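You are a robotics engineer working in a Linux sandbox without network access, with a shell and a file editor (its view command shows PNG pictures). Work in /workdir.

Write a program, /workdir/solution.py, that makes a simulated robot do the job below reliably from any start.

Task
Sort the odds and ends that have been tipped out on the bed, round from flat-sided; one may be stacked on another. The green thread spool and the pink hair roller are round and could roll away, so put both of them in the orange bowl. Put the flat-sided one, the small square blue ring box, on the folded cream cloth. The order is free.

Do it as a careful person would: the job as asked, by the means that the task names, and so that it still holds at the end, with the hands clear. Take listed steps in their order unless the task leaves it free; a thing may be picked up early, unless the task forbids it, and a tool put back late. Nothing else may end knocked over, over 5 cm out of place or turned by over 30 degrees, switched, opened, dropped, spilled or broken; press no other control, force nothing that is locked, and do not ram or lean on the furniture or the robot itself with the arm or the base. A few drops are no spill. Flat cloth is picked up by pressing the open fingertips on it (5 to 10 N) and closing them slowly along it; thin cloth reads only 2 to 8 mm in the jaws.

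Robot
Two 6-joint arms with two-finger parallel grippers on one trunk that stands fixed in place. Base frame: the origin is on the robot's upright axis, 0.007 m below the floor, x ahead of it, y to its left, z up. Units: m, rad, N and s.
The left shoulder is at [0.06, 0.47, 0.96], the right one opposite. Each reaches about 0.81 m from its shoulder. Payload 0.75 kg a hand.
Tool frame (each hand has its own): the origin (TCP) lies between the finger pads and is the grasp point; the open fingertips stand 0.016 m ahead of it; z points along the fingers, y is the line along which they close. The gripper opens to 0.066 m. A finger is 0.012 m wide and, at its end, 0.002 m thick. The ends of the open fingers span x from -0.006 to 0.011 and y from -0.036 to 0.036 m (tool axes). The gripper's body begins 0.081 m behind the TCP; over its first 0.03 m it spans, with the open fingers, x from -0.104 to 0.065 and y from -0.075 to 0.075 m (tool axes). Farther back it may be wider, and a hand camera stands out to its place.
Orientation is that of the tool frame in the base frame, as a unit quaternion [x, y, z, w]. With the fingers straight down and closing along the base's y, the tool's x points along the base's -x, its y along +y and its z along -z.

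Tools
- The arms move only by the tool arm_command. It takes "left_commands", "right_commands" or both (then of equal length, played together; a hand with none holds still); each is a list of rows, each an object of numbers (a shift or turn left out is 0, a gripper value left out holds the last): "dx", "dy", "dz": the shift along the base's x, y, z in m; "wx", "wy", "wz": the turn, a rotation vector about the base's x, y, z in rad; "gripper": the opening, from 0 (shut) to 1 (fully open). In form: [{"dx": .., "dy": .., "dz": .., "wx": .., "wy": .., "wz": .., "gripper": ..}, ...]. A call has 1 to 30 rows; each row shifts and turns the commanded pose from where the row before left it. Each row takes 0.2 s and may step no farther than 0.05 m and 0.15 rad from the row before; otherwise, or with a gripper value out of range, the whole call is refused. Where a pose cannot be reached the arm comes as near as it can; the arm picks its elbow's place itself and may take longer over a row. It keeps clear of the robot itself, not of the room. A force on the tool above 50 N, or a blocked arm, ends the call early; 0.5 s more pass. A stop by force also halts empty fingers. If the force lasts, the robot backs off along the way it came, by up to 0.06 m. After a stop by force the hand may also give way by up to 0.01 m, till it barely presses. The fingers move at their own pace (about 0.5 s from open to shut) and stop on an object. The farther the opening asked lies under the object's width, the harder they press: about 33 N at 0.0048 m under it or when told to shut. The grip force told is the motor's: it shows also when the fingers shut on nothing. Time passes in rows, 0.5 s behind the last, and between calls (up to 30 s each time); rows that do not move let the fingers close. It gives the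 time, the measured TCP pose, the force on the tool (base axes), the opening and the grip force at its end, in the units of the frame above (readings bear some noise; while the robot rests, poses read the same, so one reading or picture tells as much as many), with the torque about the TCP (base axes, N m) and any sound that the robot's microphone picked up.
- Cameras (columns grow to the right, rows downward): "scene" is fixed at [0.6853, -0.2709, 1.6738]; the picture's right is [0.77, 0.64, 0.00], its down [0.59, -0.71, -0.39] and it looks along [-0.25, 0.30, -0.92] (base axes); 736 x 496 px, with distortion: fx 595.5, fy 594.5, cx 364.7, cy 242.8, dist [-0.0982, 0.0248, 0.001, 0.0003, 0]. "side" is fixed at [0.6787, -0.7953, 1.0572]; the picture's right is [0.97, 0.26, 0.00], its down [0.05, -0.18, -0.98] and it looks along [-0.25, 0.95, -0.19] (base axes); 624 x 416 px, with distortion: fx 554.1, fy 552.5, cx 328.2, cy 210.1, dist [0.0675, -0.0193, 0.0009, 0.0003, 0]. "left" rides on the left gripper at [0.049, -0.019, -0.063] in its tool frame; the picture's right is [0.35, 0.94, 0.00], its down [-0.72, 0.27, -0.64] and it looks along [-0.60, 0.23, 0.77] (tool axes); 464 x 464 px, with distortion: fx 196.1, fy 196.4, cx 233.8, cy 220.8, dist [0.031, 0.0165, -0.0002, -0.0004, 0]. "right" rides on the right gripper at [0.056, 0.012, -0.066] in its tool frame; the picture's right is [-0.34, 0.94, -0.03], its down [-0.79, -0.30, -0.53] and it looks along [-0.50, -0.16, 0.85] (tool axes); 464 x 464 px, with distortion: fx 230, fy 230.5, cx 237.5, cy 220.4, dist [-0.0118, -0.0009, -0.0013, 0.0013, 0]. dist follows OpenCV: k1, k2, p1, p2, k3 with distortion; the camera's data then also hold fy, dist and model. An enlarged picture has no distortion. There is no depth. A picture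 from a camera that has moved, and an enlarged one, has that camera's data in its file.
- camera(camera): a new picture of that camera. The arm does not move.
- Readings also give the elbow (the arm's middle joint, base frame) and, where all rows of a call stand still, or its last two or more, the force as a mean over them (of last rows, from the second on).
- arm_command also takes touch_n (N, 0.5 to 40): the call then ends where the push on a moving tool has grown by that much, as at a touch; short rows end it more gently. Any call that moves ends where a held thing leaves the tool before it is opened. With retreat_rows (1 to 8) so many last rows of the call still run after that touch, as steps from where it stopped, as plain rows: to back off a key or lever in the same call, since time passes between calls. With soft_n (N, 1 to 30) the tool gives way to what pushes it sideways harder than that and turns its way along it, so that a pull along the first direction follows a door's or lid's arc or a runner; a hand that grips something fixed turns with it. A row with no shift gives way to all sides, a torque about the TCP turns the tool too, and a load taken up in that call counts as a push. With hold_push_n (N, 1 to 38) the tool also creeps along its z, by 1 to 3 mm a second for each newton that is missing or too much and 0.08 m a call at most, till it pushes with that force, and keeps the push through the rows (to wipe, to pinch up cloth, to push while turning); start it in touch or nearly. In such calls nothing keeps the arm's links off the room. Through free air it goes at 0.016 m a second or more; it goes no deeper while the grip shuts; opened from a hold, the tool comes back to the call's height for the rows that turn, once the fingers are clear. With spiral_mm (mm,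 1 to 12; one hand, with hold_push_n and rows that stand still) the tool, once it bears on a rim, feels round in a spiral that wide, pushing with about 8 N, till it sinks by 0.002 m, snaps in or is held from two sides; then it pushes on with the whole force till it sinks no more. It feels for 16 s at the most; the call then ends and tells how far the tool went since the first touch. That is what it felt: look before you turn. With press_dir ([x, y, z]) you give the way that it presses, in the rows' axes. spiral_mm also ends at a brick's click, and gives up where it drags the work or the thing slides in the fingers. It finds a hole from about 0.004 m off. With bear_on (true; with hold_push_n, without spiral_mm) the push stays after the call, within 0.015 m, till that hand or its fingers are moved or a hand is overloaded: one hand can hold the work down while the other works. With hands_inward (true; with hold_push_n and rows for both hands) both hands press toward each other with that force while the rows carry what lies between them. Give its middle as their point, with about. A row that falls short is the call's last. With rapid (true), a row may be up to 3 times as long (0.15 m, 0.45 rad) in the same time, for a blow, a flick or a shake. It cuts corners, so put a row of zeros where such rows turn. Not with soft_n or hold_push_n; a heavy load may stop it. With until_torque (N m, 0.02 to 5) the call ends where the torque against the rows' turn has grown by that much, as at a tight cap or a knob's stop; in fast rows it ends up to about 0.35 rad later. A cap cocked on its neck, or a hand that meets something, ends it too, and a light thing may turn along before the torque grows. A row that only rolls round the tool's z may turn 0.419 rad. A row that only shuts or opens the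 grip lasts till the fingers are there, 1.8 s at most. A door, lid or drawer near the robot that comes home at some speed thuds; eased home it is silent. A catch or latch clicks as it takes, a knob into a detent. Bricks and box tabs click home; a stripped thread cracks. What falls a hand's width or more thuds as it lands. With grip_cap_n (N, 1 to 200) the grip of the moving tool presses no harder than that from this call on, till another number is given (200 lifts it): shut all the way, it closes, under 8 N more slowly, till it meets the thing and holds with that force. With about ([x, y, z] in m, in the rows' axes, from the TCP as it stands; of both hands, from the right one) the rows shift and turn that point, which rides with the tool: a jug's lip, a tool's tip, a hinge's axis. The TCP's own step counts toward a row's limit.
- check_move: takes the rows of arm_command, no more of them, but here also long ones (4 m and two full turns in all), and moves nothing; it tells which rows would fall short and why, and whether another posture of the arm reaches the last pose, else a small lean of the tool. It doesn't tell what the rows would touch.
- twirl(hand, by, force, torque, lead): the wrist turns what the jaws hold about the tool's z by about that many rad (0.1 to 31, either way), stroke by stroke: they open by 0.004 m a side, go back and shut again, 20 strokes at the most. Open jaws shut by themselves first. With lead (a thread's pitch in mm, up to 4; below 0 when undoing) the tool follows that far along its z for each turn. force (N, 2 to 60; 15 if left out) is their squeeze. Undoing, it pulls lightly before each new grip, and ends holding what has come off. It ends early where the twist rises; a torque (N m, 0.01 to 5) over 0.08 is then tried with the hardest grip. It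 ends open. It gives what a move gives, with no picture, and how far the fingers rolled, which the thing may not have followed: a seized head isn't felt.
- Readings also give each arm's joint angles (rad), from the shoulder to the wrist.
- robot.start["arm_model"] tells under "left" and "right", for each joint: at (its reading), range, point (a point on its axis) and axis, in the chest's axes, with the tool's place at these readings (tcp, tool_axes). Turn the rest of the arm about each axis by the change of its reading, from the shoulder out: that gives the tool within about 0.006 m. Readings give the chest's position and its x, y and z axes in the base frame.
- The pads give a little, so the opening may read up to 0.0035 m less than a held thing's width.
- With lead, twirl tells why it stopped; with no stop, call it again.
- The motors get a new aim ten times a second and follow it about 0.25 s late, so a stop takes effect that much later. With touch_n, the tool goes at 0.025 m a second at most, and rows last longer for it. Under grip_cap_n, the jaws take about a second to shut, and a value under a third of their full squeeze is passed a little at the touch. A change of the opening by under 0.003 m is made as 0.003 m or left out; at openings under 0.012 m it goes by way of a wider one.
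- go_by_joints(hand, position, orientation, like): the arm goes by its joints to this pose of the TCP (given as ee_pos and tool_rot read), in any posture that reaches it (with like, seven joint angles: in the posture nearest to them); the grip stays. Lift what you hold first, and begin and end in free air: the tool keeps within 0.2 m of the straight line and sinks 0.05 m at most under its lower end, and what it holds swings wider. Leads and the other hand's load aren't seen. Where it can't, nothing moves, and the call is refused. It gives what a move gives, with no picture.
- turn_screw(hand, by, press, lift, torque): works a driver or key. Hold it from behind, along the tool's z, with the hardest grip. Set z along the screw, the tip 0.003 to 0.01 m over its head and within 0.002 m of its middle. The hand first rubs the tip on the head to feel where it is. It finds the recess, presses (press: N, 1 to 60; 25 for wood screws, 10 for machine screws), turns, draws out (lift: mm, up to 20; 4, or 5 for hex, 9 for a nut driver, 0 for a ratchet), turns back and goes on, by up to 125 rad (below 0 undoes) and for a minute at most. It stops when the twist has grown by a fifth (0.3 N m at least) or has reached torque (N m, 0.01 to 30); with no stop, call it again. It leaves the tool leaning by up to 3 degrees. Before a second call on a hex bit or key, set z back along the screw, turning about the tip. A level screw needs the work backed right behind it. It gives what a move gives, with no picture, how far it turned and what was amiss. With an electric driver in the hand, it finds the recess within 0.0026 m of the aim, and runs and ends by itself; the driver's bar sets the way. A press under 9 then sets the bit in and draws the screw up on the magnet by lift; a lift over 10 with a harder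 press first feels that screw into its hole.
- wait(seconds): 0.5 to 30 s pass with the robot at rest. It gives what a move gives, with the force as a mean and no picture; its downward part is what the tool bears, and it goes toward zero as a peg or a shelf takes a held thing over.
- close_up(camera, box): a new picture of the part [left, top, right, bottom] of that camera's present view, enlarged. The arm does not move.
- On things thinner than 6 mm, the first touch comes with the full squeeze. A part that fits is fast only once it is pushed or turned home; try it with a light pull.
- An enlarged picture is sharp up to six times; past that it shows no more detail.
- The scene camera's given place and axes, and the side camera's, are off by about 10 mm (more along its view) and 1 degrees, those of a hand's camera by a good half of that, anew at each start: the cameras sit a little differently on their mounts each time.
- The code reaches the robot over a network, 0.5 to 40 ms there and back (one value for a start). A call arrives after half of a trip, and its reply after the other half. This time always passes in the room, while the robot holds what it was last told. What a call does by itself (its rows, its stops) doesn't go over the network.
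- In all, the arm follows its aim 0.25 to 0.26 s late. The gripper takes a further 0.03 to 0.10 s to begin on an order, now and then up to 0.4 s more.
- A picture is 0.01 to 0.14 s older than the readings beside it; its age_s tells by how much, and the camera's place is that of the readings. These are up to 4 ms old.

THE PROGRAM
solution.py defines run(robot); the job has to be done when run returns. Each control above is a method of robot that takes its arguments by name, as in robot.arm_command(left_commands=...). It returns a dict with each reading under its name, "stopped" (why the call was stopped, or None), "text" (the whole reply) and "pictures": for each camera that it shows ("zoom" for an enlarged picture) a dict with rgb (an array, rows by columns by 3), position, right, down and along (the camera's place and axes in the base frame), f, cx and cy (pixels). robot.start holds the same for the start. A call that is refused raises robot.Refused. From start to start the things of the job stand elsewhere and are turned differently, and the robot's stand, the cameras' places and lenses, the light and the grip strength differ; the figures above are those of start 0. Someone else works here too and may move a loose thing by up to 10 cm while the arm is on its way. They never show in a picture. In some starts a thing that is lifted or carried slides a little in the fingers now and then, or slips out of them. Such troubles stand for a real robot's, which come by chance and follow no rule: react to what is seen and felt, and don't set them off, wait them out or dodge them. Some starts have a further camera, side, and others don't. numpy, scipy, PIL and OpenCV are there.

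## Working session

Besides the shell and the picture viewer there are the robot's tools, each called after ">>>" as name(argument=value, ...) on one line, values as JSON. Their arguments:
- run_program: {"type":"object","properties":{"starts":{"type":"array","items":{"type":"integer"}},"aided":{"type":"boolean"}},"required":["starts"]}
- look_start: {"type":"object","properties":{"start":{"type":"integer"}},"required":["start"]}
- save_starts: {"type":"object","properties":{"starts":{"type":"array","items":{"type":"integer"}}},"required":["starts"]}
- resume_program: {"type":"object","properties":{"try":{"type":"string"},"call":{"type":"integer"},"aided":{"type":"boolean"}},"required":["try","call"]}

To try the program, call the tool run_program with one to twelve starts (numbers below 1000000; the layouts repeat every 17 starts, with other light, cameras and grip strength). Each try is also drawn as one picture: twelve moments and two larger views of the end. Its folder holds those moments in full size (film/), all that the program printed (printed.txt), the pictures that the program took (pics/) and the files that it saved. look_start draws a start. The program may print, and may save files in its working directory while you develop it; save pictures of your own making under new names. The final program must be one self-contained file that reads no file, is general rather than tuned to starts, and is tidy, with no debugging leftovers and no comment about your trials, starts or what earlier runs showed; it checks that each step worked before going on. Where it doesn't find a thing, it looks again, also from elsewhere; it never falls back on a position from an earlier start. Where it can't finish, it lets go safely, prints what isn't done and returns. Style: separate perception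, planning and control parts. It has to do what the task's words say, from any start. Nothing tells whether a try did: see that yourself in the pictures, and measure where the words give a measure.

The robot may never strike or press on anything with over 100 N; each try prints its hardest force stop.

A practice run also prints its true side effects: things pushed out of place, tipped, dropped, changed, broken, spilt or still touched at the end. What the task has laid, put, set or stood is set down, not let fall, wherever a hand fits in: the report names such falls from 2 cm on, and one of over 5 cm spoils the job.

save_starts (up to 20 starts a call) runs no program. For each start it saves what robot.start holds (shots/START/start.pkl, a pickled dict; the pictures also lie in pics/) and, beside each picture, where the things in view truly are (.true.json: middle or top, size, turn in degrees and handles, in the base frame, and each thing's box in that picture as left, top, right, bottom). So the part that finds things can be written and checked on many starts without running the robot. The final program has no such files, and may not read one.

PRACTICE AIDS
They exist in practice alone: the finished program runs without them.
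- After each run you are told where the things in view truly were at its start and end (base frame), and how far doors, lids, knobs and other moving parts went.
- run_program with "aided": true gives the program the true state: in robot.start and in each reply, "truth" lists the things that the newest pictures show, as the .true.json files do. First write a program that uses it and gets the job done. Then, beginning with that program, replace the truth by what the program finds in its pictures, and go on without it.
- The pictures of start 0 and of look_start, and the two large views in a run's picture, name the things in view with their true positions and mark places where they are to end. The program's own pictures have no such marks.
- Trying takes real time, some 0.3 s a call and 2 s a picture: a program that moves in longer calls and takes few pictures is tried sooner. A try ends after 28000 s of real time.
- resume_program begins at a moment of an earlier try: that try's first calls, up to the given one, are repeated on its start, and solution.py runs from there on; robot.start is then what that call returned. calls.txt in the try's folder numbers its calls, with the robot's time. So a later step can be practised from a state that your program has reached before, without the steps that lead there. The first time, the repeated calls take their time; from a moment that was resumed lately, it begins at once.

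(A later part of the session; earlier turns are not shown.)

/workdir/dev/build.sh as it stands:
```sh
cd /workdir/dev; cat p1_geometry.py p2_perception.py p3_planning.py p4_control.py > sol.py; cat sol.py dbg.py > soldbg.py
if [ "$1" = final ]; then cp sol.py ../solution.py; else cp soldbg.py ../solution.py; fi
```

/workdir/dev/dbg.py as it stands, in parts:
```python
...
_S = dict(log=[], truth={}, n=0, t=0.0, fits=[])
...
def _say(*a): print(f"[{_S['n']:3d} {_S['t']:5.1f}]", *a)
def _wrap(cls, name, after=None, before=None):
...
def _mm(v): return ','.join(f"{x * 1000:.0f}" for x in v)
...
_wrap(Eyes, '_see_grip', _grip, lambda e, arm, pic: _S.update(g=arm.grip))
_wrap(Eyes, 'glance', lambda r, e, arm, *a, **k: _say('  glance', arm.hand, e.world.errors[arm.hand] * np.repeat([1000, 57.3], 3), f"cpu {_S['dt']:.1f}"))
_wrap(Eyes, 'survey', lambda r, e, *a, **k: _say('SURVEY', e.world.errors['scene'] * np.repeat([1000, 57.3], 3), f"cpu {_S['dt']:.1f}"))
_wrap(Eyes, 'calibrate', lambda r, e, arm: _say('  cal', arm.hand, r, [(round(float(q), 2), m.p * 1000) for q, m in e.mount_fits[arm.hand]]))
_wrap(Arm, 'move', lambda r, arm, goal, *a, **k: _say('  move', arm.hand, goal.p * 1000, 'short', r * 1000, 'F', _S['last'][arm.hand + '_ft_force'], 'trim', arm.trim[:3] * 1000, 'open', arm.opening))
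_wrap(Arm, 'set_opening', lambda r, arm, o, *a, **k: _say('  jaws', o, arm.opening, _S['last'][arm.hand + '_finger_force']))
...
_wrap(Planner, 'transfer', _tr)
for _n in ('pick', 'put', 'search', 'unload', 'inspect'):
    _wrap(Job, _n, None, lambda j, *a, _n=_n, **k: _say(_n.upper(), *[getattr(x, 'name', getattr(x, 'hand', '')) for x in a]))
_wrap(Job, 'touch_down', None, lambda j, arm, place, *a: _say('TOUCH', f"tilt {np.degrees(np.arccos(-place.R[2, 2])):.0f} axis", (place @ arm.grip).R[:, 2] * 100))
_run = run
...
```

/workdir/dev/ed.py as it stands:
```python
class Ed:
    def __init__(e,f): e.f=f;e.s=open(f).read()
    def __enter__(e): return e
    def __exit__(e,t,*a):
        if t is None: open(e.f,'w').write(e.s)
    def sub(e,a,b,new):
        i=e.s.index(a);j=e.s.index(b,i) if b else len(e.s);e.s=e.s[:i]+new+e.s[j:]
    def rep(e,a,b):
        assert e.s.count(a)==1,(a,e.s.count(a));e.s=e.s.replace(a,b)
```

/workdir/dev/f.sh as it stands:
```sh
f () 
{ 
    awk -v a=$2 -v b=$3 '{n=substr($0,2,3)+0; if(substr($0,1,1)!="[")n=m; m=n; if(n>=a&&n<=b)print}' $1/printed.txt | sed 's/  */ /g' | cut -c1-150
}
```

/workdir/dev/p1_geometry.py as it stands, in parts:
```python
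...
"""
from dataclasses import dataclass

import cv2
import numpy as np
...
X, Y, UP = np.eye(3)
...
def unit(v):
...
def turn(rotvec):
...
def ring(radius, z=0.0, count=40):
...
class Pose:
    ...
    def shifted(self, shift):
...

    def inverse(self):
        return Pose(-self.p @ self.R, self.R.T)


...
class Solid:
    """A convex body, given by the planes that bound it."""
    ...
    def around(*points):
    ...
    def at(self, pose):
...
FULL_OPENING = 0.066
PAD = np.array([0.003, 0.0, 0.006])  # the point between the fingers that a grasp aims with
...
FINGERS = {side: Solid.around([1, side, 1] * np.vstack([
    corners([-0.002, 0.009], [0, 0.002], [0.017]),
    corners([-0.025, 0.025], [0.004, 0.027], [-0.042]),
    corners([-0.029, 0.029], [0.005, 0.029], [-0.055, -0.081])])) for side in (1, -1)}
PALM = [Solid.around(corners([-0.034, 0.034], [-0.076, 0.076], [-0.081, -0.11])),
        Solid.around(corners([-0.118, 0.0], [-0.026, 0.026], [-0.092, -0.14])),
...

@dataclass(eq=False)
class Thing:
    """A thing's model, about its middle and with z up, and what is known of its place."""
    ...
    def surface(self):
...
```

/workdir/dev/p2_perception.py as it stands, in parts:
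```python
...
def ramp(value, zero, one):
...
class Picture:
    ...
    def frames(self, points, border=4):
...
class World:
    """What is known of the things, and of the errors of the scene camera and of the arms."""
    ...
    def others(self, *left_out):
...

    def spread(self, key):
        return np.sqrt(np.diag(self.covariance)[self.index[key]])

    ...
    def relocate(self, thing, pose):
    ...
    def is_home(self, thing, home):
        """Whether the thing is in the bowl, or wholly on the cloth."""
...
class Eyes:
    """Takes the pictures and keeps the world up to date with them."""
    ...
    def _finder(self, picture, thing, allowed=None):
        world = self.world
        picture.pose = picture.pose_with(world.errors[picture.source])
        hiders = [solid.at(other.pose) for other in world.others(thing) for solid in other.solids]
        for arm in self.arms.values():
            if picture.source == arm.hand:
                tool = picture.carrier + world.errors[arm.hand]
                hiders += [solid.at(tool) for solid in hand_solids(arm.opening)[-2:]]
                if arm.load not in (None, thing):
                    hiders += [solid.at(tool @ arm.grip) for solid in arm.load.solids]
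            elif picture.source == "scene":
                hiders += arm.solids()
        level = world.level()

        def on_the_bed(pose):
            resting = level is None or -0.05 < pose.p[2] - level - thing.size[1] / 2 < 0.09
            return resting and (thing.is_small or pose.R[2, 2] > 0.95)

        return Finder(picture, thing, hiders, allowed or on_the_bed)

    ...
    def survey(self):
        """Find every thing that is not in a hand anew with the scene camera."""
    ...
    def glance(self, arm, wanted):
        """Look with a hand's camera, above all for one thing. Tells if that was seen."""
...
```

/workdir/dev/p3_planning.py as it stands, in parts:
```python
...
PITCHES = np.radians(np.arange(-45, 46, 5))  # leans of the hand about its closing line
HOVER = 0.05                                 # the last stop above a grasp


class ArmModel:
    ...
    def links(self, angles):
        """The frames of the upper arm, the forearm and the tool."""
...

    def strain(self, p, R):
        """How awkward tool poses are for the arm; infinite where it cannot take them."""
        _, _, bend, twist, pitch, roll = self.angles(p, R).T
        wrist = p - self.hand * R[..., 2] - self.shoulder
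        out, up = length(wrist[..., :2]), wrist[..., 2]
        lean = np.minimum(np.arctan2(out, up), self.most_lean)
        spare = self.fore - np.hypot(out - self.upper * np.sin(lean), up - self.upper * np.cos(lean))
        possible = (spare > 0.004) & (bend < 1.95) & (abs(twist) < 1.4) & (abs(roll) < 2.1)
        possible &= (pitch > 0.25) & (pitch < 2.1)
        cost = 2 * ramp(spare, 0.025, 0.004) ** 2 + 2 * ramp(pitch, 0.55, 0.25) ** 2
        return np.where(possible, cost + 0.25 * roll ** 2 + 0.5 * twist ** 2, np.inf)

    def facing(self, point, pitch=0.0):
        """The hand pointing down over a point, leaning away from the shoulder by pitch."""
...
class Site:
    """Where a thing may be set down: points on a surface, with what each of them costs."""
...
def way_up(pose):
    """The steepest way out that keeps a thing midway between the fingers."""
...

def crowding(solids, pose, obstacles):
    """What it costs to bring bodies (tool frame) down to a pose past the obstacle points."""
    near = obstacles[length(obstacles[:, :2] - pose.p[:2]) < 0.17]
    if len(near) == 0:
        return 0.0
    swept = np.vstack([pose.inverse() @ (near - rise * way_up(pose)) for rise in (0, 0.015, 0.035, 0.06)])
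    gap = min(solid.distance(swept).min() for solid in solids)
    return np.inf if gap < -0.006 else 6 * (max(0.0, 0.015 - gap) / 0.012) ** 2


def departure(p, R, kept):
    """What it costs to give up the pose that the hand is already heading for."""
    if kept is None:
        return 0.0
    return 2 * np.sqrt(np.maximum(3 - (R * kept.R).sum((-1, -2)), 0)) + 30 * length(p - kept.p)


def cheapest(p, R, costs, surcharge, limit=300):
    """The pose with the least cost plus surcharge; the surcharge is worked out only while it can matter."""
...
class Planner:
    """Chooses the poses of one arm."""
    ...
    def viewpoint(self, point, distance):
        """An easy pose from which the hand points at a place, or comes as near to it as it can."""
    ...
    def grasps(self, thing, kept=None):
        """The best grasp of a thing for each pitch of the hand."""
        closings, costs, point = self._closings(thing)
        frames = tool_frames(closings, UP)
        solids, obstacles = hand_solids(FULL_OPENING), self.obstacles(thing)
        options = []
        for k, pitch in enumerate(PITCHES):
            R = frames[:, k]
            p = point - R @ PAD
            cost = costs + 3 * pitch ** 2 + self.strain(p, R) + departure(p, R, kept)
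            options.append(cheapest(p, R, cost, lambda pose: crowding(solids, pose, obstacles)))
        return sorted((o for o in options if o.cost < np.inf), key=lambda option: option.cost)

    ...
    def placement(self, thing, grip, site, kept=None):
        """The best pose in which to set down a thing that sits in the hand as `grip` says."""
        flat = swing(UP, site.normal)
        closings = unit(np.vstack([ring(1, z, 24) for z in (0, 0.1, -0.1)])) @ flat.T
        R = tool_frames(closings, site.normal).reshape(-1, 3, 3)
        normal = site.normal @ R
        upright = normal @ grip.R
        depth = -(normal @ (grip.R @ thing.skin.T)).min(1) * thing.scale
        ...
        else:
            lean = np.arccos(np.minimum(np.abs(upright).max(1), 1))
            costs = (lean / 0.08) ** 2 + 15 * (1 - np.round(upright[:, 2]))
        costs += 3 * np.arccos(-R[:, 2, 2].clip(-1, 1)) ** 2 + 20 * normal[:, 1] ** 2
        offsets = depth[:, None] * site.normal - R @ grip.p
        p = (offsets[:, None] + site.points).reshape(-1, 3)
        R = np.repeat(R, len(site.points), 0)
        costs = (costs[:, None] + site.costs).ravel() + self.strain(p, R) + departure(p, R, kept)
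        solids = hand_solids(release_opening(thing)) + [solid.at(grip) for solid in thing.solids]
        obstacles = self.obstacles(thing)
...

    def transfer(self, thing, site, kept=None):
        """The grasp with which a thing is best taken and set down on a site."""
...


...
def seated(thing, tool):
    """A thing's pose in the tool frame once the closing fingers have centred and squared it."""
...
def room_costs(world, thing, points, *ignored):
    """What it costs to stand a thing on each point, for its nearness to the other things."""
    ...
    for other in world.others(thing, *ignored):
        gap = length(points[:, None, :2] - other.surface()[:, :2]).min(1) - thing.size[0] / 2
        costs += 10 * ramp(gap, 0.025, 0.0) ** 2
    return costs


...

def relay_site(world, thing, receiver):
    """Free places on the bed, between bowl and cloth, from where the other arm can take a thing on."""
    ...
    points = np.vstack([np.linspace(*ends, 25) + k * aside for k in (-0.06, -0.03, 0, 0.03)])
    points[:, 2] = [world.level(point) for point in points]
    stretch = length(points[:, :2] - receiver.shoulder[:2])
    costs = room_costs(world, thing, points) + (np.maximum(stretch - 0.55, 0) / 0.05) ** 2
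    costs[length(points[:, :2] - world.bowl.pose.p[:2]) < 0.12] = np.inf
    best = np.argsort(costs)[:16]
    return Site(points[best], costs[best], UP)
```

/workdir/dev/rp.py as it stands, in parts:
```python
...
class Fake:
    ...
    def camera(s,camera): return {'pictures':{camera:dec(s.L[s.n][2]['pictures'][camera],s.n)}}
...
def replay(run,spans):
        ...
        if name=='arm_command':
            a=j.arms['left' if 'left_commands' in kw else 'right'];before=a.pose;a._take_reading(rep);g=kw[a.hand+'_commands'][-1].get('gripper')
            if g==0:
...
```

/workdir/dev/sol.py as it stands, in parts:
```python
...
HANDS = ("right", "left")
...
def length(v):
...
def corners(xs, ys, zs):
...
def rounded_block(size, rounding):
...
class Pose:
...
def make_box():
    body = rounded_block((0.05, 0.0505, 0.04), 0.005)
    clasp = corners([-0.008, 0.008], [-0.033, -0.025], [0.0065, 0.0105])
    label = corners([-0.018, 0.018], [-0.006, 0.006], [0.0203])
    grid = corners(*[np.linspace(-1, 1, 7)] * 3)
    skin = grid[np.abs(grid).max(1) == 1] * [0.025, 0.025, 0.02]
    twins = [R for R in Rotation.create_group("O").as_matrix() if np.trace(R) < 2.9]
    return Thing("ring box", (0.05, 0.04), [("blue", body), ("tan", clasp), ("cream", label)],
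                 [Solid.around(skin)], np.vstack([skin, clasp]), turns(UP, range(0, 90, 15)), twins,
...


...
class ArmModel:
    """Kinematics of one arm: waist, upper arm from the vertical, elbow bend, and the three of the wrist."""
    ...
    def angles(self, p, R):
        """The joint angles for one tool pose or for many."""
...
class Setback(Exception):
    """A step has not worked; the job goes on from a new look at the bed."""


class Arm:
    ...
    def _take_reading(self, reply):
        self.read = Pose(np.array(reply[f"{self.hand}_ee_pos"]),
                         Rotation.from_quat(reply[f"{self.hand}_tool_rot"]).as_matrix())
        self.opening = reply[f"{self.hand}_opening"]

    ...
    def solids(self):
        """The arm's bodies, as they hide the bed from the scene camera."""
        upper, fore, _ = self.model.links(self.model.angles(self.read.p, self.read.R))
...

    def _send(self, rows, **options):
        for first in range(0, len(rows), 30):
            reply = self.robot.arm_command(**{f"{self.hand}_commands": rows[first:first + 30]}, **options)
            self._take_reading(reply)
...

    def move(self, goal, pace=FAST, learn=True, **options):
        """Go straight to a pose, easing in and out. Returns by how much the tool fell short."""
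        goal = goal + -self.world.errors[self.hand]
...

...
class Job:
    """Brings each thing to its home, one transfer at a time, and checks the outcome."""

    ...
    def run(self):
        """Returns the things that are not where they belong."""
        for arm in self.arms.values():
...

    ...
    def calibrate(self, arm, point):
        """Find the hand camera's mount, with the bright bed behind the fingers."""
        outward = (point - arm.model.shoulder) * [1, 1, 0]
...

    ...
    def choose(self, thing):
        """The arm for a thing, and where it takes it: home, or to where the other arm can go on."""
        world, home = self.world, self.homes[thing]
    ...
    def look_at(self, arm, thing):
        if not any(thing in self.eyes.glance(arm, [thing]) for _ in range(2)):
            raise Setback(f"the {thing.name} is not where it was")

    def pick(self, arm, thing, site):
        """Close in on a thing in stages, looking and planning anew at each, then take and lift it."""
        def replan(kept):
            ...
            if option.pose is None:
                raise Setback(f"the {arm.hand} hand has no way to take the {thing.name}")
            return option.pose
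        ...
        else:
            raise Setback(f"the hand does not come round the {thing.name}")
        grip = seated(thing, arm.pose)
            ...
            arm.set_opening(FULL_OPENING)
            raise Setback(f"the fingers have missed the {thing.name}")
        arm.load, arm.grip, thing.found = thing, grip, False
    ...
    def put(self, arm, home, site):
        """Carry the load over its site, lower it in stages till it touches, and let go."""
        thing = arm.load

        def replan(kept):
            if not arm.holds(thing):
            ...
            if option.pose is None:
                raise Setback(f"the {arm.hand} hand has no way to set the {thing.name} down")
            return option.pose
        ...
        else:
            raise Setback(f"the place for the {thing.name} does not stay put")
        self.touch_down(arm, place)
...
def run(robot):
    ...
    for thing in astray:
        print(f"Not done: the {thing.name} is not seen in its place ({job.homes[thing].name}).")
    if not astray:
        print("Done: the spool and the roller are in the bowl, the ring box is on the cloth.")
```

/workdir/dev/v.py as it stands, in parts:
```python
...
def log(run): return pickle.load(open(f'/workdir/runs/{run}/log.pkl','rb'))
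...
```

```bash
cd /workdir/dev; python - <<'E'
from ed import Ed
with Ed('p1_geometry.py') as e:
    e.rep("rounded_block((0.05, 0.0505, 0.04), 0.005)","rounded_block((0.0502, 0.0502, 0.0424), 0.005)")
    e.rep("corners([-0.008, 0.008], [-0.033, -0.025], [0.0065, 0.0105])","corners([-0.0078, 0.0078], [-0.0322, -0.025], [0.0063, 0.0102])")
    e.rep("corners([-0.018, 0.018], [-0.006, 0.006], [0.0203])","corners([-0.0193, 0.0193], [-0.0063, 0.0063], [0.0215])")
    e.rep("[0.025, 0.025, 0.02]","[0.025, 0.025, 0.021]")
    e.rep("(0.05, 0.04), [(","(0.05, 0.042), [(")
E
sh build.sh; . ./f.sh; f ../runs/005_start44 190 203 | grep move | cut -c1-110 | sed -n '2,3p;7,14p'; cat > sag.py <<'E'
from v import *
from sol import *
import matplotlib; 
np.set_printoptions(precision=1,suppress=True,linewidth=200)
E
cat > sag.py <<'E'
from v import *
from sol import *
np.set_printoptions(precision=1,suppress=True,linewidth=200)
for run in sys.argv[1:]:
  L,F=log(run)
  for hand in HANDS:
    M=ArmModel(L[0][2],hand);rd=lambda r:Pose(np.array(r[hand+'_ee_pos']),Rotation.from_quat(r[hand+'_tool_rot']).as_matrix())
    aim=rd(L[0][2]);last=M.angles(aim.p,aim.R);D=[]
    for name,kw,r in L:
        if name!='arm_command' or hand+'_commands' not in kw: continue
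        if r['stopped'] or 'out of reach' in r['text']: break
        qs=[]
        for row in kw[hand+'_commands']:
            aim=aim+np.array([row.get(k,0) for k in ("dx","dy","dz","wx","wy","wz")]);qs.append(M.angles(aim.p,aim.R))
        p=rd(r);q=M.angles(p.p,p.R)
        if len(qs)>3: D.append((qs[-1]-q,qs[-1]-qs[-4],q,length((p.p-M.shoulder)[:2]),length((p.p-M.hand*p.R[:,2]-M.shoulder)[:2])))
    if len(D)<12: continue
    E,V,Q,T,W=(np.array(c) for c in zip(*D));out=[]
    for j,g in ((0,W),(1,W),(2,np.sin(Q[:,1]+Q[:,2])),(4,T-W)):
        k=abs(V[:,j])>.01;s=np.sign(V[k,j]);g=g[k]-(.5,.5,.9,0,0)[j];A=np.c_[np.ones(k.sum()),g,s,s*g];c=np.linalg.lstsq(A,E[k,j],rcond=None)[0];out.append(f"j{j} {c*1000} sd {np.std(E[k,j]-A@c)*1000:.1f}")
    print(run[9:],hand,len(D),' | '.join(out))
E
python sag.py 005_start0 005_start2 005_start29 005_start44
```

```text
[191 286.8] move left [230.7 -93.4 751.8] short [ -0.7 -6.3 -44.6] F [-6.7, 22.4, 4.6] trim [ -1.8 -13.3 -3.4]
[192 288.0] move left [230.7 -93.4 751.8] short [ 0.7 -0.9 -50. ] F [-2.7, 8.3, 3.7] trim [ -1.2 -14. -13. ] o
[198 301.5] move left [241.7 -87. 835.2] short [ -2.3 -1.8 -44.8] F [-0.4, 1.4, -9.0] trim [ -1.2 -17.7 -41.8]
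[200 303.1] move left [ 243.7 -84.7 1014.3] short [-1.2 3.2 5.8] F [-6.6, 17.6, -4.5] trim [ -2.1 -15.1 -37.1]
[201 307.4] move left [ 310. 470. 1050.1] short [-1.9 -0.6 -8.5] F [-9.8, -2.1, -8.8] trim [ -3.6 -15.6 -43.9]
0 right 68 j0 [  7.2 -22.6   2.6  -0.5] sd 2.1 | j1 [-12.   -8.1  19.1  70.6] sd 5.0 | j2 [ -16.7  147.6   21.3 -144.2] sd 11.7 | j4 [ -9.5 163.5   5.3 -40.3] sd 8.8
0 left 67 j0 [-9.1 29.1  1.7 -0.7] sd 2.8 | j1 [-10.3 -17.2  24.6  67.6] sd 8.8 | j2 [-5.6 61.2 12.2 45.3] sd 20.3 | j4 [  -5.1 -156.4    3.1   27.1] sd 17.4
2 right 37 j0 [  4.   17.4  -1.4 -20.4] sd 3.7 | j1 [-12.2 -45.4  21.2  34.7] sd 4.4 | j2 [-12.6   2.    9.2  11.5] sd 9.7 | j4 [ 3.9 19.9  3.3 97.7] sd 7.7
29 right 31 j0 [  1.3 -25.3   3.5 -10.8] sd 4.5 | j1 [ -9.7 -80.4  21.3 -12.8] sd 5.7 | j2 [-9.6 35.3  7.5 -1.5] sd 10.2 | j4 [   3.2  107.1   -0.  -134.2] sd 6.4
29 left 42 j0 [-11.4  33.7   3.5 -30. ] sd 3.2 | j1 [-17.1 -68.6  25.1   7.7] sd 9.4 | j2 [  6.2 138.6   8.8 -14.4] sd 16.8 | j4 [  -3.3 -288.6    0.9   33.3] sd 15.5
44 right 94 j0 [  6.  -18.    3.    3.2] sd 4.5 | j1 [ -9.6 -70.1  24.4  22.5] sd 12.0 | j2 [ 4.6 72.   6.8 68.8] sd 24.0 | j4 [-20.   82.9   5.4 -16.1] sd 19.9
44 left 31 j0 [-10.7 -25.7  -2.5 -29.9] sd 3.3 | j1 [ -6.1 -39.1  23.3  30.5] sd 6.3 | j2 [ -7.6 -52.9  12.1  52. ] sd 12.3 | j4 [ -0.4 328.9   1.5 280.7] sd 18.1
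```

```bash
cd /workdir/dev; python - <<'E'
from ed import Ed
with Ed('p1_geometry.py') as e:
    e.sub("PALM = [Solid","@dataclass(eq=False)\nclass Thing",'''PALM_CORNERS = np.array([corners([-0.034, 0.034], [-0.076, 0.076], [-0.081, -0.11]),    # rail
                         corners([-0.118, 0.0], [-0.026, 0.026], [-0.092, -0.14]),      # motor
                         corners([0.036, 0.068], [-0.026, 0.026], [-0.06, -0.095])])    # camera
PALM = [Solid.around(block) for block in PALM_CORNERS]


def finger_solids(opening):
    return [solid.at(Pose(side * opening / 2 * Y, np.eye(3))) for side, solid in FINGERS.items()]


def hand_solids(opening):
    """The hand's bodies in the tool frame."""
    return PALM + finger_solids(opening)


def fingertips(opening):
    return corners([-0.002, 0.009], np.array([-1, 1]) * (opening / 2 + 0.002), [0.017])


''')
with Ed('p2_perception.py') as e:
    e.rep("hand_solids(arm.opening)[-2:]","finger_solids(arm.opening)")
with Ed('p3_planning.py') as e:
    e.s=e.s.replace("release_opening","clear_opening")
    e.rep('''    def strain(self, p, R):
        """How awkward''','''    def path(self, start, goal, shares):
        """Poses on the way: the TCP goes straight, and the tool turns as evenly moving joints turn it."""
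        first, last = (self.angles(pose.p, pose.R) for pose in (start, goal))
        return [Pose(start.p + share * (goal.p - start.p), self.links(first + share * (last - first))[2].R)
                for share in shares]

    def strain(self, p, R):
        """How awkward''')
    e.sub("def crowding(","def departure",'''def gap(solids, poses, obstacles):
    """How near bodies (tool frame) come to the obstacle points in any of the poses."""
    near = np.vstack([pose.inverse() @ obstacles[length(obstacles - pose.p) < 0.2] for pose in poses])
    return min(solid.distance(near).min(initial=np.inf) for solid in solids)


def crowding(solids, pose, obstacles):
    """What it costs to bring bodies (tool frame) down to a pose past the obstacle points."""
    room = gap(solids, [pose.shifted(rise * way_up(pose)) for rise in (0, 0.015, 0.035, 0.06)], obstacles)
    return np.inf if room < -0.006 else 6 * (max(0.0, 0.015 - room) / 0.012) ** 2


def drop(points, ups):
    """How far points (tool frame) reach below the TCP, for each upward direction (tool frame)."""
    return -(ups @ points.reshape(-1, 3).T).min(-1)


def scraping(ups, heights):
    """What it costs to bring the hand's body near the bed, with the TCP at these heights over it."""
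    room = heights - drop(PALM_CORNERS, ups)
    return np.where(room > 0.015, 6 * ramp(room, 0.035, 0.015) ** 2, np.inf)


''')
    e.sub("        solids, obstacles = hand_solids(FULL_OPENING)","        return sorted((o for",'''        opening, floor = clear_opening(thing), thing.surface()[:, 2].min()
        solids, obstacles = hand_solids(opening), self.obstacles(thing)
        options = []
        for k, pitch in enumerate(PITCHES):
            R = frames[:, k]
            p = point - R @ PAD
            raised = np.maximum(floor + TIP_CLEARANCE + drop(fingertips(opening), R[:, 2]) - p[:, 2], 0)
            p[:, 2] += raised
            cost = costs + 3 * pitch ** 2 + (raised / 0.005) ** 2 + scraping(R[:, 2], p[:, 2] - floor)
            cost += self.strain(p, R) + departure(p, R, kept)
            options.append(cheapest(p, R, cost, lambda pose: crowding(solids, pose, obstacles)))
''')
    e.rep("HOVER = 0.05                                 # the last stop above a grasp\n","HOVER = 0.05                                 # the last stop above a grasp\nTIP_CLEARANCE = 0.009                        # of the fingertips, over what a thing rests on\n")
    e.rep("15 * (1 - np.round(upright[:, 2]))","60 * (1 - np.round(upright[:, 2]))")
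    e.rep('''        offsets = depth[:, None] * site.normal - R @ grip.p
''','''        height = depth - normal @ grip.p
        costs += scraping(normal, height)
        costs += (np.maximum(drop(fingertips(clear_opening(thing)), normal) + 0.003 - height, 0) / 0.003) ** 2
        offsets = depth[:, None] * site.normal - R @ grip.p
''')
    e.rep('''        solids = hand_solids(clear_opening(thing)) + [solid.at(grip) for solid in thing.solids]
        obstacles = self.obstacles(thing)
''','''        solids, obstacles = laden_solids(thing, grip), self.obstacles(thing)
''')
    e.rep('''    def transfer(self, thing, site, kept=None):''','''    def carrying_height(self, thing, grip, start, goal):
        """A low height for the TCP at which hand and load pass the things on their way."""
        solids, obstacles = laden_solids(thing, grip), self.obstacles(thing)
        way = self.model.path(start, goal, np.linspace(0, 1, 16))
        height = 0.035 + max(self.world.level(pose.p) + drop(grip @ thing.skin, pose.R[2]) for pose in way)
        height = max(height, goal.p[2] + 0.03)
        while gap(solids, [pose.at_height(height) for pose in way], obstacles) < 0.022:
            height += 0.005
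        return height

    def transfer(self, thing, site, kept=None):''')
    e.rep('''def clear_opening(thing):
    return min(FULL_OPENING, thing.size[0] + 0.018)
''','''def clear_opening(thing):
    """The opening at which the fingers pass a thing on both sides."""
    return min(FULL_OPENING, thing.size[0] + 0.02)


def laden_solids(thing, grip):
    return hand_solids(clear_opening(thing)) + [solid.at(grip) for solid in thing.solids]
''')
    e.rep('''        gap = length(points[:, None, :2] - other.surface()[:, :2]).min(1) - thing.size[0] / 2
        costs += 10 * ramp(gap, 0.025, 0.0) ** 2''','''        room = length(points[:, None, :2] - other.surface()[:, :2]).min(1) - thing.size[0] / 2
        costs += 10 * ramp(room, 0.025, 0.0) ** 2''')
    e.rep('''def relay_site(''','''def former_site(world, thing):
    """The bed at and round the place from which a thing was taken."""
    spots = np.vstack([ring(0, count=1), ring(0.03, count=6), ring(0.07, count=12)])
    return bed_site(world, thing, thing.pose.p + spots, 20 * length(spots))


def relay_site(''')
    e.sub("    points[:, 2] = [world.level(point) for point in points]\n    stretch",None,'''    stretch = length(points[:, :2] - receiver.shoulder[:2])
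    return bed_site(world, thing, points, (np.maximum(stretch - 0.55, 0) / 0.05) ** 2)


def bed_site(world, thing, points, costs):
    """The best of some places on the bare bed."""
    points = np.array([[*point[:2], world.level(point)] for point in points])
    costs = costs + room_costs(world, thing, points)
    best = np.argsort(costs)[:16]
    return Site(points[best], costs[best], UP)


''')
with Ed('p1_geometry.py') as e:
    e.rep('''    def inverse(self):''','''    def at_height(self, z):
        return self.shifted(UP * (z - self.p[2]))

    def inverse(self):''')
E
cat > p4_control.py <<'E'
# ======================================================================================
# Control
# ======================================================================================

FAST, CARRY, SLOW = 0.032, 0.022, 0.008  # mean metres a row
GRIP_FORCE = 25
TOUCH_FORCE = 16                         # ends a descent that meets something
ATTEMPTS = 6                             # to move each thing
SEARCHES = 2                             # that may be in vain, for each thing


class Setback(Exception):
    """A step has not worked; the job goes on from a new look at the bed."""


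class Arm:
    """Moves one arm to true poses, making up for its soft joints and for its reading's error."""

    def __init__(self, robot, world, hand):
        self.robot, self.world, self.hand = robot, world, hand
        self.model = ArmModel(robot.start, hand)
        self.plan = Planner(world, hand, self.model)
        self.load = self.grip = None
        self._take_reading(robot.start)
        self._restart()

    def _take_reading(self, reply):
        self.read = Pose(np.array(reply[f"{self.hand}_ee_pos"]),
                         Rotation.from_quat(reply[f"{self.hand}_tool_rot"]).as_matrix())
        self.opening = reply[f"{self.hand}_opening"]
        if self.load and not self.spans(self.load):
            self.load = None

    def _restart(self):
        self.aim, self.trim, self.heading = self.read, np.zeros(6), np.zeros(6)

    @property
    def pose(self):
        return self.read + self.world.errors[self.hand]

    def spans(self, thing):
        return thing.grip[0] < self.opening < thing.grip[1]

    def solids(self):
        """The arm's bodies, as they hide the bed from the scene camera."""
        upper, fore, _ = self.model.links(self.model.angles(self.read.p, self.read.R))
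        link = Solid.around(corners([-0.04, 0.04], [-0.04, 0.04], [-0.03, self.model.fore + 0.03]))
        wrist = Solid.around(corners([-0.035, 0.035], [-0.035, 0.035], [-0.09, -self.model.hand]))
        return [link.at(upper), link.at(fore)] + [s.at(self.pose) for s in [wrist] + hand_solids(self.opening)]

    def _send(self, rows, **options):
        load = self.load
        for first in range(0, len(rows), 30):
            reply = self.robot.arm_command(**{f"{self.hand}_commands": rows[first:first + 30]}, **options)
            self._take_reading(reply)
            if reply["stopped"]:
                self._restart()
                raise Setback(reply["stopped"])
        if load and not self.load:
            raise Setback(f"the {load.name} has slipped out")

    def _lag(self, pose):
        """By how much each joint stays behind its command, from friction and from the arm's weight."""
        reach = length((pose.p - self.model.hand * pose.R[:, 2] - self.model.shoulder)[:2])
        friction = np.array([0.003, 0.004 + 0.035 * reach, 0.008, 0.0, 0.003, 0.0])
        return friction * self.heading - [0.0, 0.02 * reach, 0.005, 0.0, 0.0, 0.0]

    def move(self, goal, pace=FAST, learn=True, **options):
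        """Go straight to a pose, easing in and out. Returns by how much the tool fell short."""
        goal = goal + -self.world.errors[self.hand]
        anchor, last = (self.model.angles(pose.p, pose.R) for pose in (self.read, goal))
        count = int(max(length(goal.p - self.read.p), 0.3 * length((goal - self.read)[3:]),
                        0.25 * np.abs(last - anchor)[3:].max()) / pace) + 1
        rows = []
        for pose in self.model.path(self.read, goal, (1 - np.cos(np.linspace(0, np.pi, count + 1)[1:])) / 2):
            angles = self.model.angles(pose.p, pose.R)
            moving = np.abs(angles - anchor) > 0.002
            self.heading = np.where(moving, np.sign(angles - anchor), self.heading)
            anchor = np.where(moving, angles, anchor)
            aim = self.model.links(angles + self._lag(pose))[2] + self.trim
            step, self.aim = aim - self.aim, aim
            pieces = int(max(length(step[:3]) / 0.049, length(step[3:]) / 0.145)) + 1
            rows += [dict(zip(("dx", "dy", "dz", "wx", "wy", "wz"), (step / pieces).tolist()))] * pieces
        self._send(rows, **options)
        short = goal - self.read
        if length(short[:3]) > 0.035:
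            self._restart()
            raise Setback(f"the {self.hand} hand does not get to where it is sent")
        if learn:
            most = np.repeat([0.012, 0.05], 3)
            self.trim = self.trim + 0.8 * np.clip(short, -most, most)
        return short[:3]

    def settle(self, goal, pace=SLOW, within=0.002, **options):
        """Move, and mend what the soft joints leave over, but do not bear down on what is in the way."""
        trim, short = self.trim, self.move(goal, pace, **options)
        for _ in range(3):
            if length(short) < within:
                break
            before, short = short, self.move(goal, pace)
            if max(before[2], short[2]) < -0.002 and short[2] < 0.75 * before[2]:
                self.trim[2] = trim[2]
                break

    def rise(self, height, pace=FAST):
        for _ in range(2):
            if self.pose.p[2] < height - 0.008:
                self.move(self.pose.at_height(height), pace)

    def travel(self, goal, height=None, pace=FAST):
        """Go to a pose, and across no lower than `height`; if none is given, over everything."""
        if height is None:
            height = self.world.top() + 0.055
        self.rise(height, pace)
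        if goal.p[2] < height - 0.01:
            self.move(goal.at_height(height), pace)
        self.move(goal, pace)

    def withdraw(self):
        """Draw the open fingers up and off a thing."""
        self.move(self.pose.shifted(HOVER * way_up(self.pose)), SLOW)

    def touch_down(self, place, beyond=0.025):
        """Lower the load from just over its place till the soft arm stays behind. Tells if it did."""
        self.move(place.shifted(UP * 0.008), SLOW / 2)
        return any(self.move(place.shifted(-UP * depth), SLOW / 2, learn=False)[2] < -0.005
                   for depth in np.arange(0.0, beyond, 0.004))

    def set_opening(self, opening, steps=1):
        if abs(opening - self.opening) > 0.003:
            widths = np.linspace(self.opening, opening, steps + 1)[1:]
            self._send([{"gripper": float(np.clip(w / FULL_OPENING, 0, 1))} for w in widths],
                       grip_cap_n=GRIP_FORCE)

    def let_go(self):
        thing, self.load = self.load, None
        self.world.relocate(thing, self.pose @ self.grip)
        self.set_opening(clear_opening(thing), steps=3)
        self.withdraw()


class Job:
    """Brings each thing to its home, one transfer at a time, and checks the outcome."""

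    def __init__(self, robot):
        self.world = world = World()
        self.arms = {hand: Arm(robot, world, hand) for hand in HANDS}
        self.eyes = Eyes(robot, world, self.arms)
        self.homes = {world.spool: world.bowl, world.roller: world.bowl, world.box: world.cloth}
        self.attempts = dict.fromkeys(self.homes, 0)
        self.vain_searches = dict.fromkeys([world.bowl, world.cloth, *self.homes], 0)
        self.calibrated = set()
        self.inspected = {}
        self.troubles = (Setback, robot.Refused)

    def run(self):
        """Returns the things that are not where they belong."""
        for arm in self.arms.values():
            self.eyes.calibrate(arm)
        while True:
            self.take_stock()
            due = [thing for thing in self.homes if self.is_due(thing)]
            if not due:
                return [thing for thing, home in self.homes.items() if not self.world.is_home(thing, home)]
            thing = min(due, key=lambda thing: self.attempts[thing] // 2)
            self.attempts[thing] += 1
            self.attempt(self.transfer, thing)

    def attempt(self, step, *arguments):
        """Take a step, and tell if it went through."""
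        try:
            step(*arguments)
        except self.troubles as trouble:
            print(f"Looking again: {trouble}")
            return False
        return True

    def is_due(self, thing):
        """Whether a thing has to be moved and can be moved now."""
        home = self.homes[thing]
        if not (thing.found and home.found) or self.attempts[thing] >= ATTEMPTS:
            return False
        covered = any(length((other.pose.p - thing.pose.p)[:2]) < 0.6 * thing.size[0]
                      and other.pose.p[2] > thing.pose.p[2] + 0.02
                      for other in self.world.others(thing) if other in self.homes)
        tipped = not thing.is_round and thing.pose.R[2, 2] < 0.7 and self.attempts[thing] < ATTEMPTS - 2
        return not covered and (tipped or not self.world.is_home(thing, home))

    # ---- Looking ----

    def take_stock(self):
        """With the hands clear, find everything: by the scene camera, else by the hands' cameras."""
        self.clear_hands()
        self.eyes.survey()
        for thing in self.vain_searches:
            if not thing.found and self.vain_searches[thing] < SEARCHES:
                for arm in self.arms.values():
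                    if not thing.found:
                        self.attempt(self.search, arm, thing)
                        self.clear_hands()
                self.vain_searches[thing] += not thing.found

    def search(self, arm, thing):
        """Look for a thing from above: where it was last, in the bowl, and all over the bed."""
        world, shoulder = self.world, arm.model.shoulder
        level = shoulder[2] - 0.2 if world.level() is None else world.level()
        places = [other.pose.p for other in (thing, world.bowl) if other.pose is not None]
        places += [np.array([x, share * shoulder[1], level]) for x, share in
                   ((0.4, 0.2), (0.6, 0.2), (0.6, 0.8), (0.4, 0.8))]
        for place in places:
            if place[0] > 0.28 and length((place - shoulder)[:2]) < 0.75:
                self.calibrate(arm, place)
                arm.travel(arm.plan.viewpoint(place, 0.22))
                if self.eyes.glance(arm, thing):
                    return

    def calibrate(self, arm, point):
        """Find the hand camera's mount, with the bright bed behind the fingers."""
        if arm.hand in self.calibrated:
            return
        outward = (point - arm.model.shoulder) * [1, 1, 0]
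        place = arm.model.shoulder + unit(outward) * min(length(outward) - 0.05, 0.48)
        place[2] = point[2] + 0.2
        for yaw in (0.0, 0.5, -0.5):
            arm.travel(Pose(place, turn(UP * yaw) @ arm.model.facing(place)))
            if self.eyes.calibrate(arm):
                break
        self.calibrated.add(arm.hand)

    def inspect(self, arm, home):
        """Measure a home from close by, unless this arm has done so since it last moved."""
        if length(self.inspected.get((arm, home), np.inf) - home.pose.p) > 0.01:
            for distance in (0.2, 0.11):
                arm.travel(arm.plan.viewpoint(home.pose.p + UP * home.size[1] / 2, distance))
                if self.eyes.glance(arm, home):
                    self.inspected[arm, home] = home.pose.p

    def track(self, arm, thing):
        """Look at the thing that the hand is going for. Returns how far it is from where it was expected."""
        expected = thing.pose.p - arm.pose.p
        if not any(self.eyes.glance(arm, thing) for _ in range(2)):
            raise Setback(f"the {thing.name} is not where it was")
        return length(thing.pose.p - arm.pose.p - expected)

    # ---- Moving the things ----

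    def choose(self, thing):
        """The arm for a thing, and where it takes it: home, or to where the other arm can go on."""
        world, home = self.world, self.homes[thing]
        ways = []
        for arm, other in zip(self.arms.values(), reversed(self.arms.values())):
            ways.append((arm, home, partial(home_site, world, thing, home), 0.0))
            to_home, to_thing = (length((t.pose.p - other.model.shoulder)[:2]) for t in (home, thing))
            if world.bowl.found and world.cloth.found and to_thing > max(0.62, to_home):
                ways.append((arm, None, partial(relay_site, world, thing, other.model), 5.0))
        costs = [arm.plan.transfer(thing, site()).cost + detour for arm, _, site, detour in ways]
        return ways[np.argmin(costs)][:3] if min(costs) < np.inf else None

    def transfer(self, thing):
        way = self.choose(thing)
        if way is None:
            for seen in (self.homes[thing], thing):
                self.search(min(self.arms.values(), key=lambda a: length(a.model.shoulder - seen.pose.p)), seen)
                self.clear_hands()
            raise Setback(f"no hand can take the {thing.name} to the {self.homes[thing].name}")
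        arm, home, site = way
        self.calibrate(arm, thing.pose.p)
        if home:
            self.inspect(arm, home)
        self.pick(arm, thing, site)
        lifted = arm.pose
        if not self.attempt(self.put, arm, home, site, True) and arm.load:
            self.carry(arm, lifted)
            self.eyes.survey()
            self.put(arm, home, site, False)

    def pick(self, arm, thing, site):
        """Close in on a thing in stages, looking and planning anew at each, then take and lift it."""
        def plan(kept):
            option = arm.plan.transfer(thing, site(), kept)
            if option.pose is None:
                raise Setback(f"the {arm.hand} hand has no way to take the {thing.name}")
            return option.pose

        arm.set_opening(clear_opening(thing))
        grasp, close_by = plan(None), False
        for _ in range(10):
            hover = grasp.shifted(HOVER * way_up(grasp))
            if close_by:
                arm.settle(hover, 1.5 * SLOW, within=0.004)
            else:
                arm.travel(hover.shifted(-0.09 * hover.R[:, 2]))
            surprise = self.track(arm, thing)
            planned, grasp = grasp, plan(grasp)
            if close_by and surprise < 0.005 and grasp.is_near(planned, 0.006, 0.12):
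                if self.straddle(arm, thing, grasp):
                    break
                arm.withdraw()
                planned, grasp = grasp, plan(grasp)
            close_by = grasp.is_near(planned, 0.02, 0.4)
        else:
            raise Setback(f"the hand does not come round the {thing.name}")
        grip = seated(thing, arm.pose)
        arm.set_opening(0.0)
        if not arm.spans(thing):
            arm.set_opening(clear_opening(thing))
            raise Setback(f"the fingers have missed the {thing.name}")
        arm.load, arm.grip, thing.found = thing, grip, False
        arm.move(arm.pose.shifted(0.025 * UP), SLOW)

    def straddle(self, arm, thing, grasp):
        """Lower the open fingers to both sides of a thing. Tells if it is seen well between them."""
        offset = grasp.p - thing.pose.p
        arm.settle(grasp, touch_n=TOUCH_FORCE)
        for tolerance in ([0.004, 0.003, 0.005], [0.005, 0.004, 0.006], [0.007, 0.005, 0.008]):
            self.track(arm, thing)
            grasp = Pose(thing.pose.p + offset, grasp.R)
            off = (grasp.p - arm.pose.p) @ arm.pose.R
            if (np.abs(off) < tolerance).all():
                return True
            if length(off) > 0.012:
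                break
            arm.settle(grasp)
        return False

    def carry(self, arm, goal):
        """Take the load across till it hangs over a pose."""
        height = arm.plan.carrying_height(arm.load, arm.grip, arm.pose, goal)
        arm.travel(goal.at_height(height), height, CARRY)

    def put(self, arm, home, site, wary):
        """Carry the load over its site, lower it in stages till it touches, and let go.

        If wary, stop where the home is not seen on arrival or the load touches too early.
        """
        thing = arm.load

        def plan(kept):
            option = arm.plan.placement(thing, arm.grip, site(), kept)
            if option.pose is None:
                raise Setback(f"the {arm.hand} hand has no way to set the {thing.name} down")
            return option.pose

        self.eyes.glance(arm, home)
        place, close_by = plan(None), False
        for _ in range(8):
            if close_by:
                arm.settle(place.shifted(UP * 0.02), 1.5 * SLOW, within=0.004, touch_n=TOUCH_FORCE)
            else:
                self.carry(arm, place)
            if self.eyes.glance(arm, None if close_by else home) is False and wary:
                raise Setback(f"the {home.name} is not where it was")
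            planned, place = place, plan(place)
            if close_by and place.is_near(planned, 0.01, 0.2):
                break
            close_by = place.is_near(planned, 0.015, 0.3)
        else:
            raise Setback(f"the place for the {thing.name} does not stay put")
        if not arm.touch_down(place) or arm.pose.p[2] - place.p[2] > 0.012:
            if wary:
                raise Setback(f"the {thing.name} has not touched down where it should")
        arm.let_go()
        self.eyes.glance(arm, thing)

    # ---- Clearing the hands ----

    def clear_hands(self):
        """Put down what is still held, and park the arms out of each other's way and the camera's view."""
        for arm in self.arms.values():
            if arm.load:
                self.attempt(self.put, arm, None, partial(former_site, self.world, arm.load), False)
            if arm.load:
                self.attempt(arm.touch_down, arm.pose, arm.pose.p[2] - self.world.level())
            if arm.load:
                self.attempt(arm.let_go)
            any(self.attempt(self.park, arm) for _ in range(3))

    def park(self, arm):
        place = arm.model.shoulder + [0.25, 0.0, 0.09]
        if length(arm.pose.p - place) > 0.05:
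            arm.travel(Pose(place, arm.model.facing(place)), self.world.top() + 0.1)
        arm.set_opening(FULL_OPENING)


def run(robot):
    job = Job(robot)
    astray = job.run()
    for thing in astray:
        print(f"Not done: the {thing.name} is not seen in its place ({job.homes[thing].name}).")
    if not astray:
        print("Done: the spool and the roller are in the bowl, the ring box is on the cloth.")
E
python - <<'E'
from ed import Ed
with Ed('p1_geometry.py') as e:
    e.rep("from dataclasses import dataclass\n","from dataclasses import dataclass\nfrom functools import partial\n")
    e.rep('''    def inverse(self):''','''    def is_near(self, other, shift, angle):
        change = self - other
        return length(change[:3]) < shift and length(change[3:]) < angle

    def inverse(self):''')
with Ed('p2_perception.py') as e:
    e.rep('''    def spread(self, key):''','''    def top(self):
        """The height up to which things may stand on the bed."""
        if self.level() is None:
            return -np.inf
        return max([self.level() + 0.09] + [thing.surface()[:, 2].max() for thing in self.others()])

    def spread(self, key):''')
with Ed('dbg.py') as e:
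    e.rep("('pick', 'put', 'search', 'unload', 'inspect')","('pick', 'put', 'search', 'inspect')")
    e.rep("_wrap(Job, 'touch_down', None, lambda j, arm, place, *a:","_wrap(Arm, 'touch_down', lambda r, arm, place, *a: _say('TOUCHED', r, _mm(arm.pose.p - place.p)), lambda arm, place, *a:")
    e.rep("""_say('  move', arm.hand, goal.p * 1000, 'short', r * 1000, 'F', _S['last'][arm.hand + '_ft_force'], 'trim', arm.trim[:3] * 1000, 'open', arm.opening)""","""_say('  move', arm.hand[0], _mm(goal.p), 'short', _mm(r), 'Fz', _S['last'][arm.hand + '_ft_force'][2], 'trim', _mm(arm.trim[:3]), 'o', arm.opening)""")
    e.rep("""_say('  glance', arm.hand, e.world.errors[arm.hand] * np.repeat([1000, 57.3], 3),""","""_say('  glance', arm.hand[0], _mm(e.world.errors[arm.hand] * np.repeat([1, .0573], 3)),""")
with Ed('rp.py') as e:
    e.rep("before=a.pose;a._take_reading(rep);","before=a.pose;ld=a.load;a._take_reading(rep);a.load=ld;")
    e.s=e.s.replace("holds","spans")
E
sh build.sh; export OMP_NUM_THREADS=1; (python rp.py 005_start0 0 57 240 400 > /tmp/r0.txt 2>&1; python rp.py 005_start2 > /tmp/r2.txt 2>&1) & (python rp.py 005_start29 0 150 235 300 > /tmp/r29.txt 2>&1; python rp.py 005_start44 0 185 > /tmp/r44.txt 2>&1); wait; for s in 0 2 29 44; do echo == $s; grep -E "MISS|BAD|MOVED|Error|File" /tmp/r$s.txt | grep -v '^\[  5' | sed 's/  */ /g; s/ 0.0\]/]/' | cut -c1-120 | head -22; done
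```

```text
== 0
[ 13] see right ng box q0.78 p 555,27,720 z -8,-0,100 s1.00 err 5,7,-17 BAD
[ 13] see right roller q0.63 p 549,-31,728 z 16,-22,96 s0.99 err -0,13,-16 BAD
[ 13] see right cork q0.97 p 643,-65,699 z -5,-6,100 s1.00 err 5,7,-16 BAD
[ 15] see right roller q0.58 p 548,-41,737 z 0,-7,100 s0.99 err -1,3,-7 MOVED 
[ 39] see right spool q0.51 p 595,-247,717 z -48,30,83 s1.00 err 15,-4,-4 MOVED 
[ 43] see scene spool q0.75 p 577,-232,701 z -8,-11,99 s1.00 err -3,11,-20 MOVED BAD
[242] see scene spool q0.93 p 576,-237,715 z 9,-5,99 s0.99 err -4,6,-6 MOVED 
[252] see right spool q0.76 p 582,-238,713 z -21,-2,98 s0.99 err 2,5,-8 MOVED 
[277] see scene spool q0.95 p 575,-236,716 z 10,-5,99 s0.99 err -5,7,-5 MOVED 
[335] see left ng box q0.87 p 566,71,732 z -17,14,98 s0.98 err -5,3,-2 MOVED 
== 2
[ 13] see right ng box q0.92 p 407,-137,724 z -5,3,100 s1.00 err -11,1,-16 BAD
[ 13] MISS cork [0.0]
[ 84] see right ng box q0.91 p 417,-151,737 z -8,2,100 s0.98 err 0,24,-2 MOVED BAD
[ 87] see right ng box q0.87 p 417,-176,736 z -1,-6,100 s0.98 err -2,0,-1 MOVED 
== 29
[ 16] see right roller q0.71 p 524,-221,684 z 55,-81,19 s1.00 err 10,3,-21 MOVED BAD
[ 40] see right roller q0.75 p 521,-224,687 z 54,-83,14 s1.00 err 7,0,-18 BAD
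[ 48] MISS bowl [0.09]
[ 52] see scene roller q0.90 p 512,-219,703 z -56,82,-6 s0.99 err -2,5,-2 MOVED 
[ 52] MISS cork [0.21]
[ 58] MISS thread spool [0.08]
[ 84] MISS cork [0.33, 0.0, 0.0]
[ 90] see right roller q0.71 p 507,-216,699 z 57,-82,1 s0.99 err -7,8,-6 MOVED 
[102] MISS cork [0.25, 0.0, 0.0]
[126] see right spool q0.76 p 472,-341,705 z -2,10,99 s1.00 err -5,-0,-7 MOVED 
[147] see scene cork q0.88 p 565,-159,685 z 0,4,100 s1.00 err -5,2,-20 MOVED BAD
[237] see scene cork q0.89 p 565,-159,684 z 0,4,100 s1.00 err -5,2,-21 BAD
[251] see right ng box q0.87 p 492,-104,720 z -4,-10,99 s0.99 err 0,3,-6 MOVED 
[256] see right ng box q0.90 p 492,-106,723 z 1,-7,100 s0.99 err -0,1,-3 MOVED 
[278] see right ng box q0.67 p 493,-21,699 z 15,-19,-97 s0.99 err -12,25,-25 MOVED BAD
[282] see scene ng box q0.89 p 493,-39,724 z -99,4,-14 s0.99 err -2,5,-6 MOVED 
[290] MISS ring box [0.03]
[296] see left ng box q0.64 p 494,-42,725 z 98,-3,21 s0.99 err -16,3,-8 MOVED BAD
== 44
[156] see left ng box q0.79 p 473,81,731 z 4,-7,100 s0.99 err -1,6,0 MOVED 
[159] see left ng box q0.89 p 474,81,731 z -0,-6,100 s0.99 err 0,6,0 MOVED 
```

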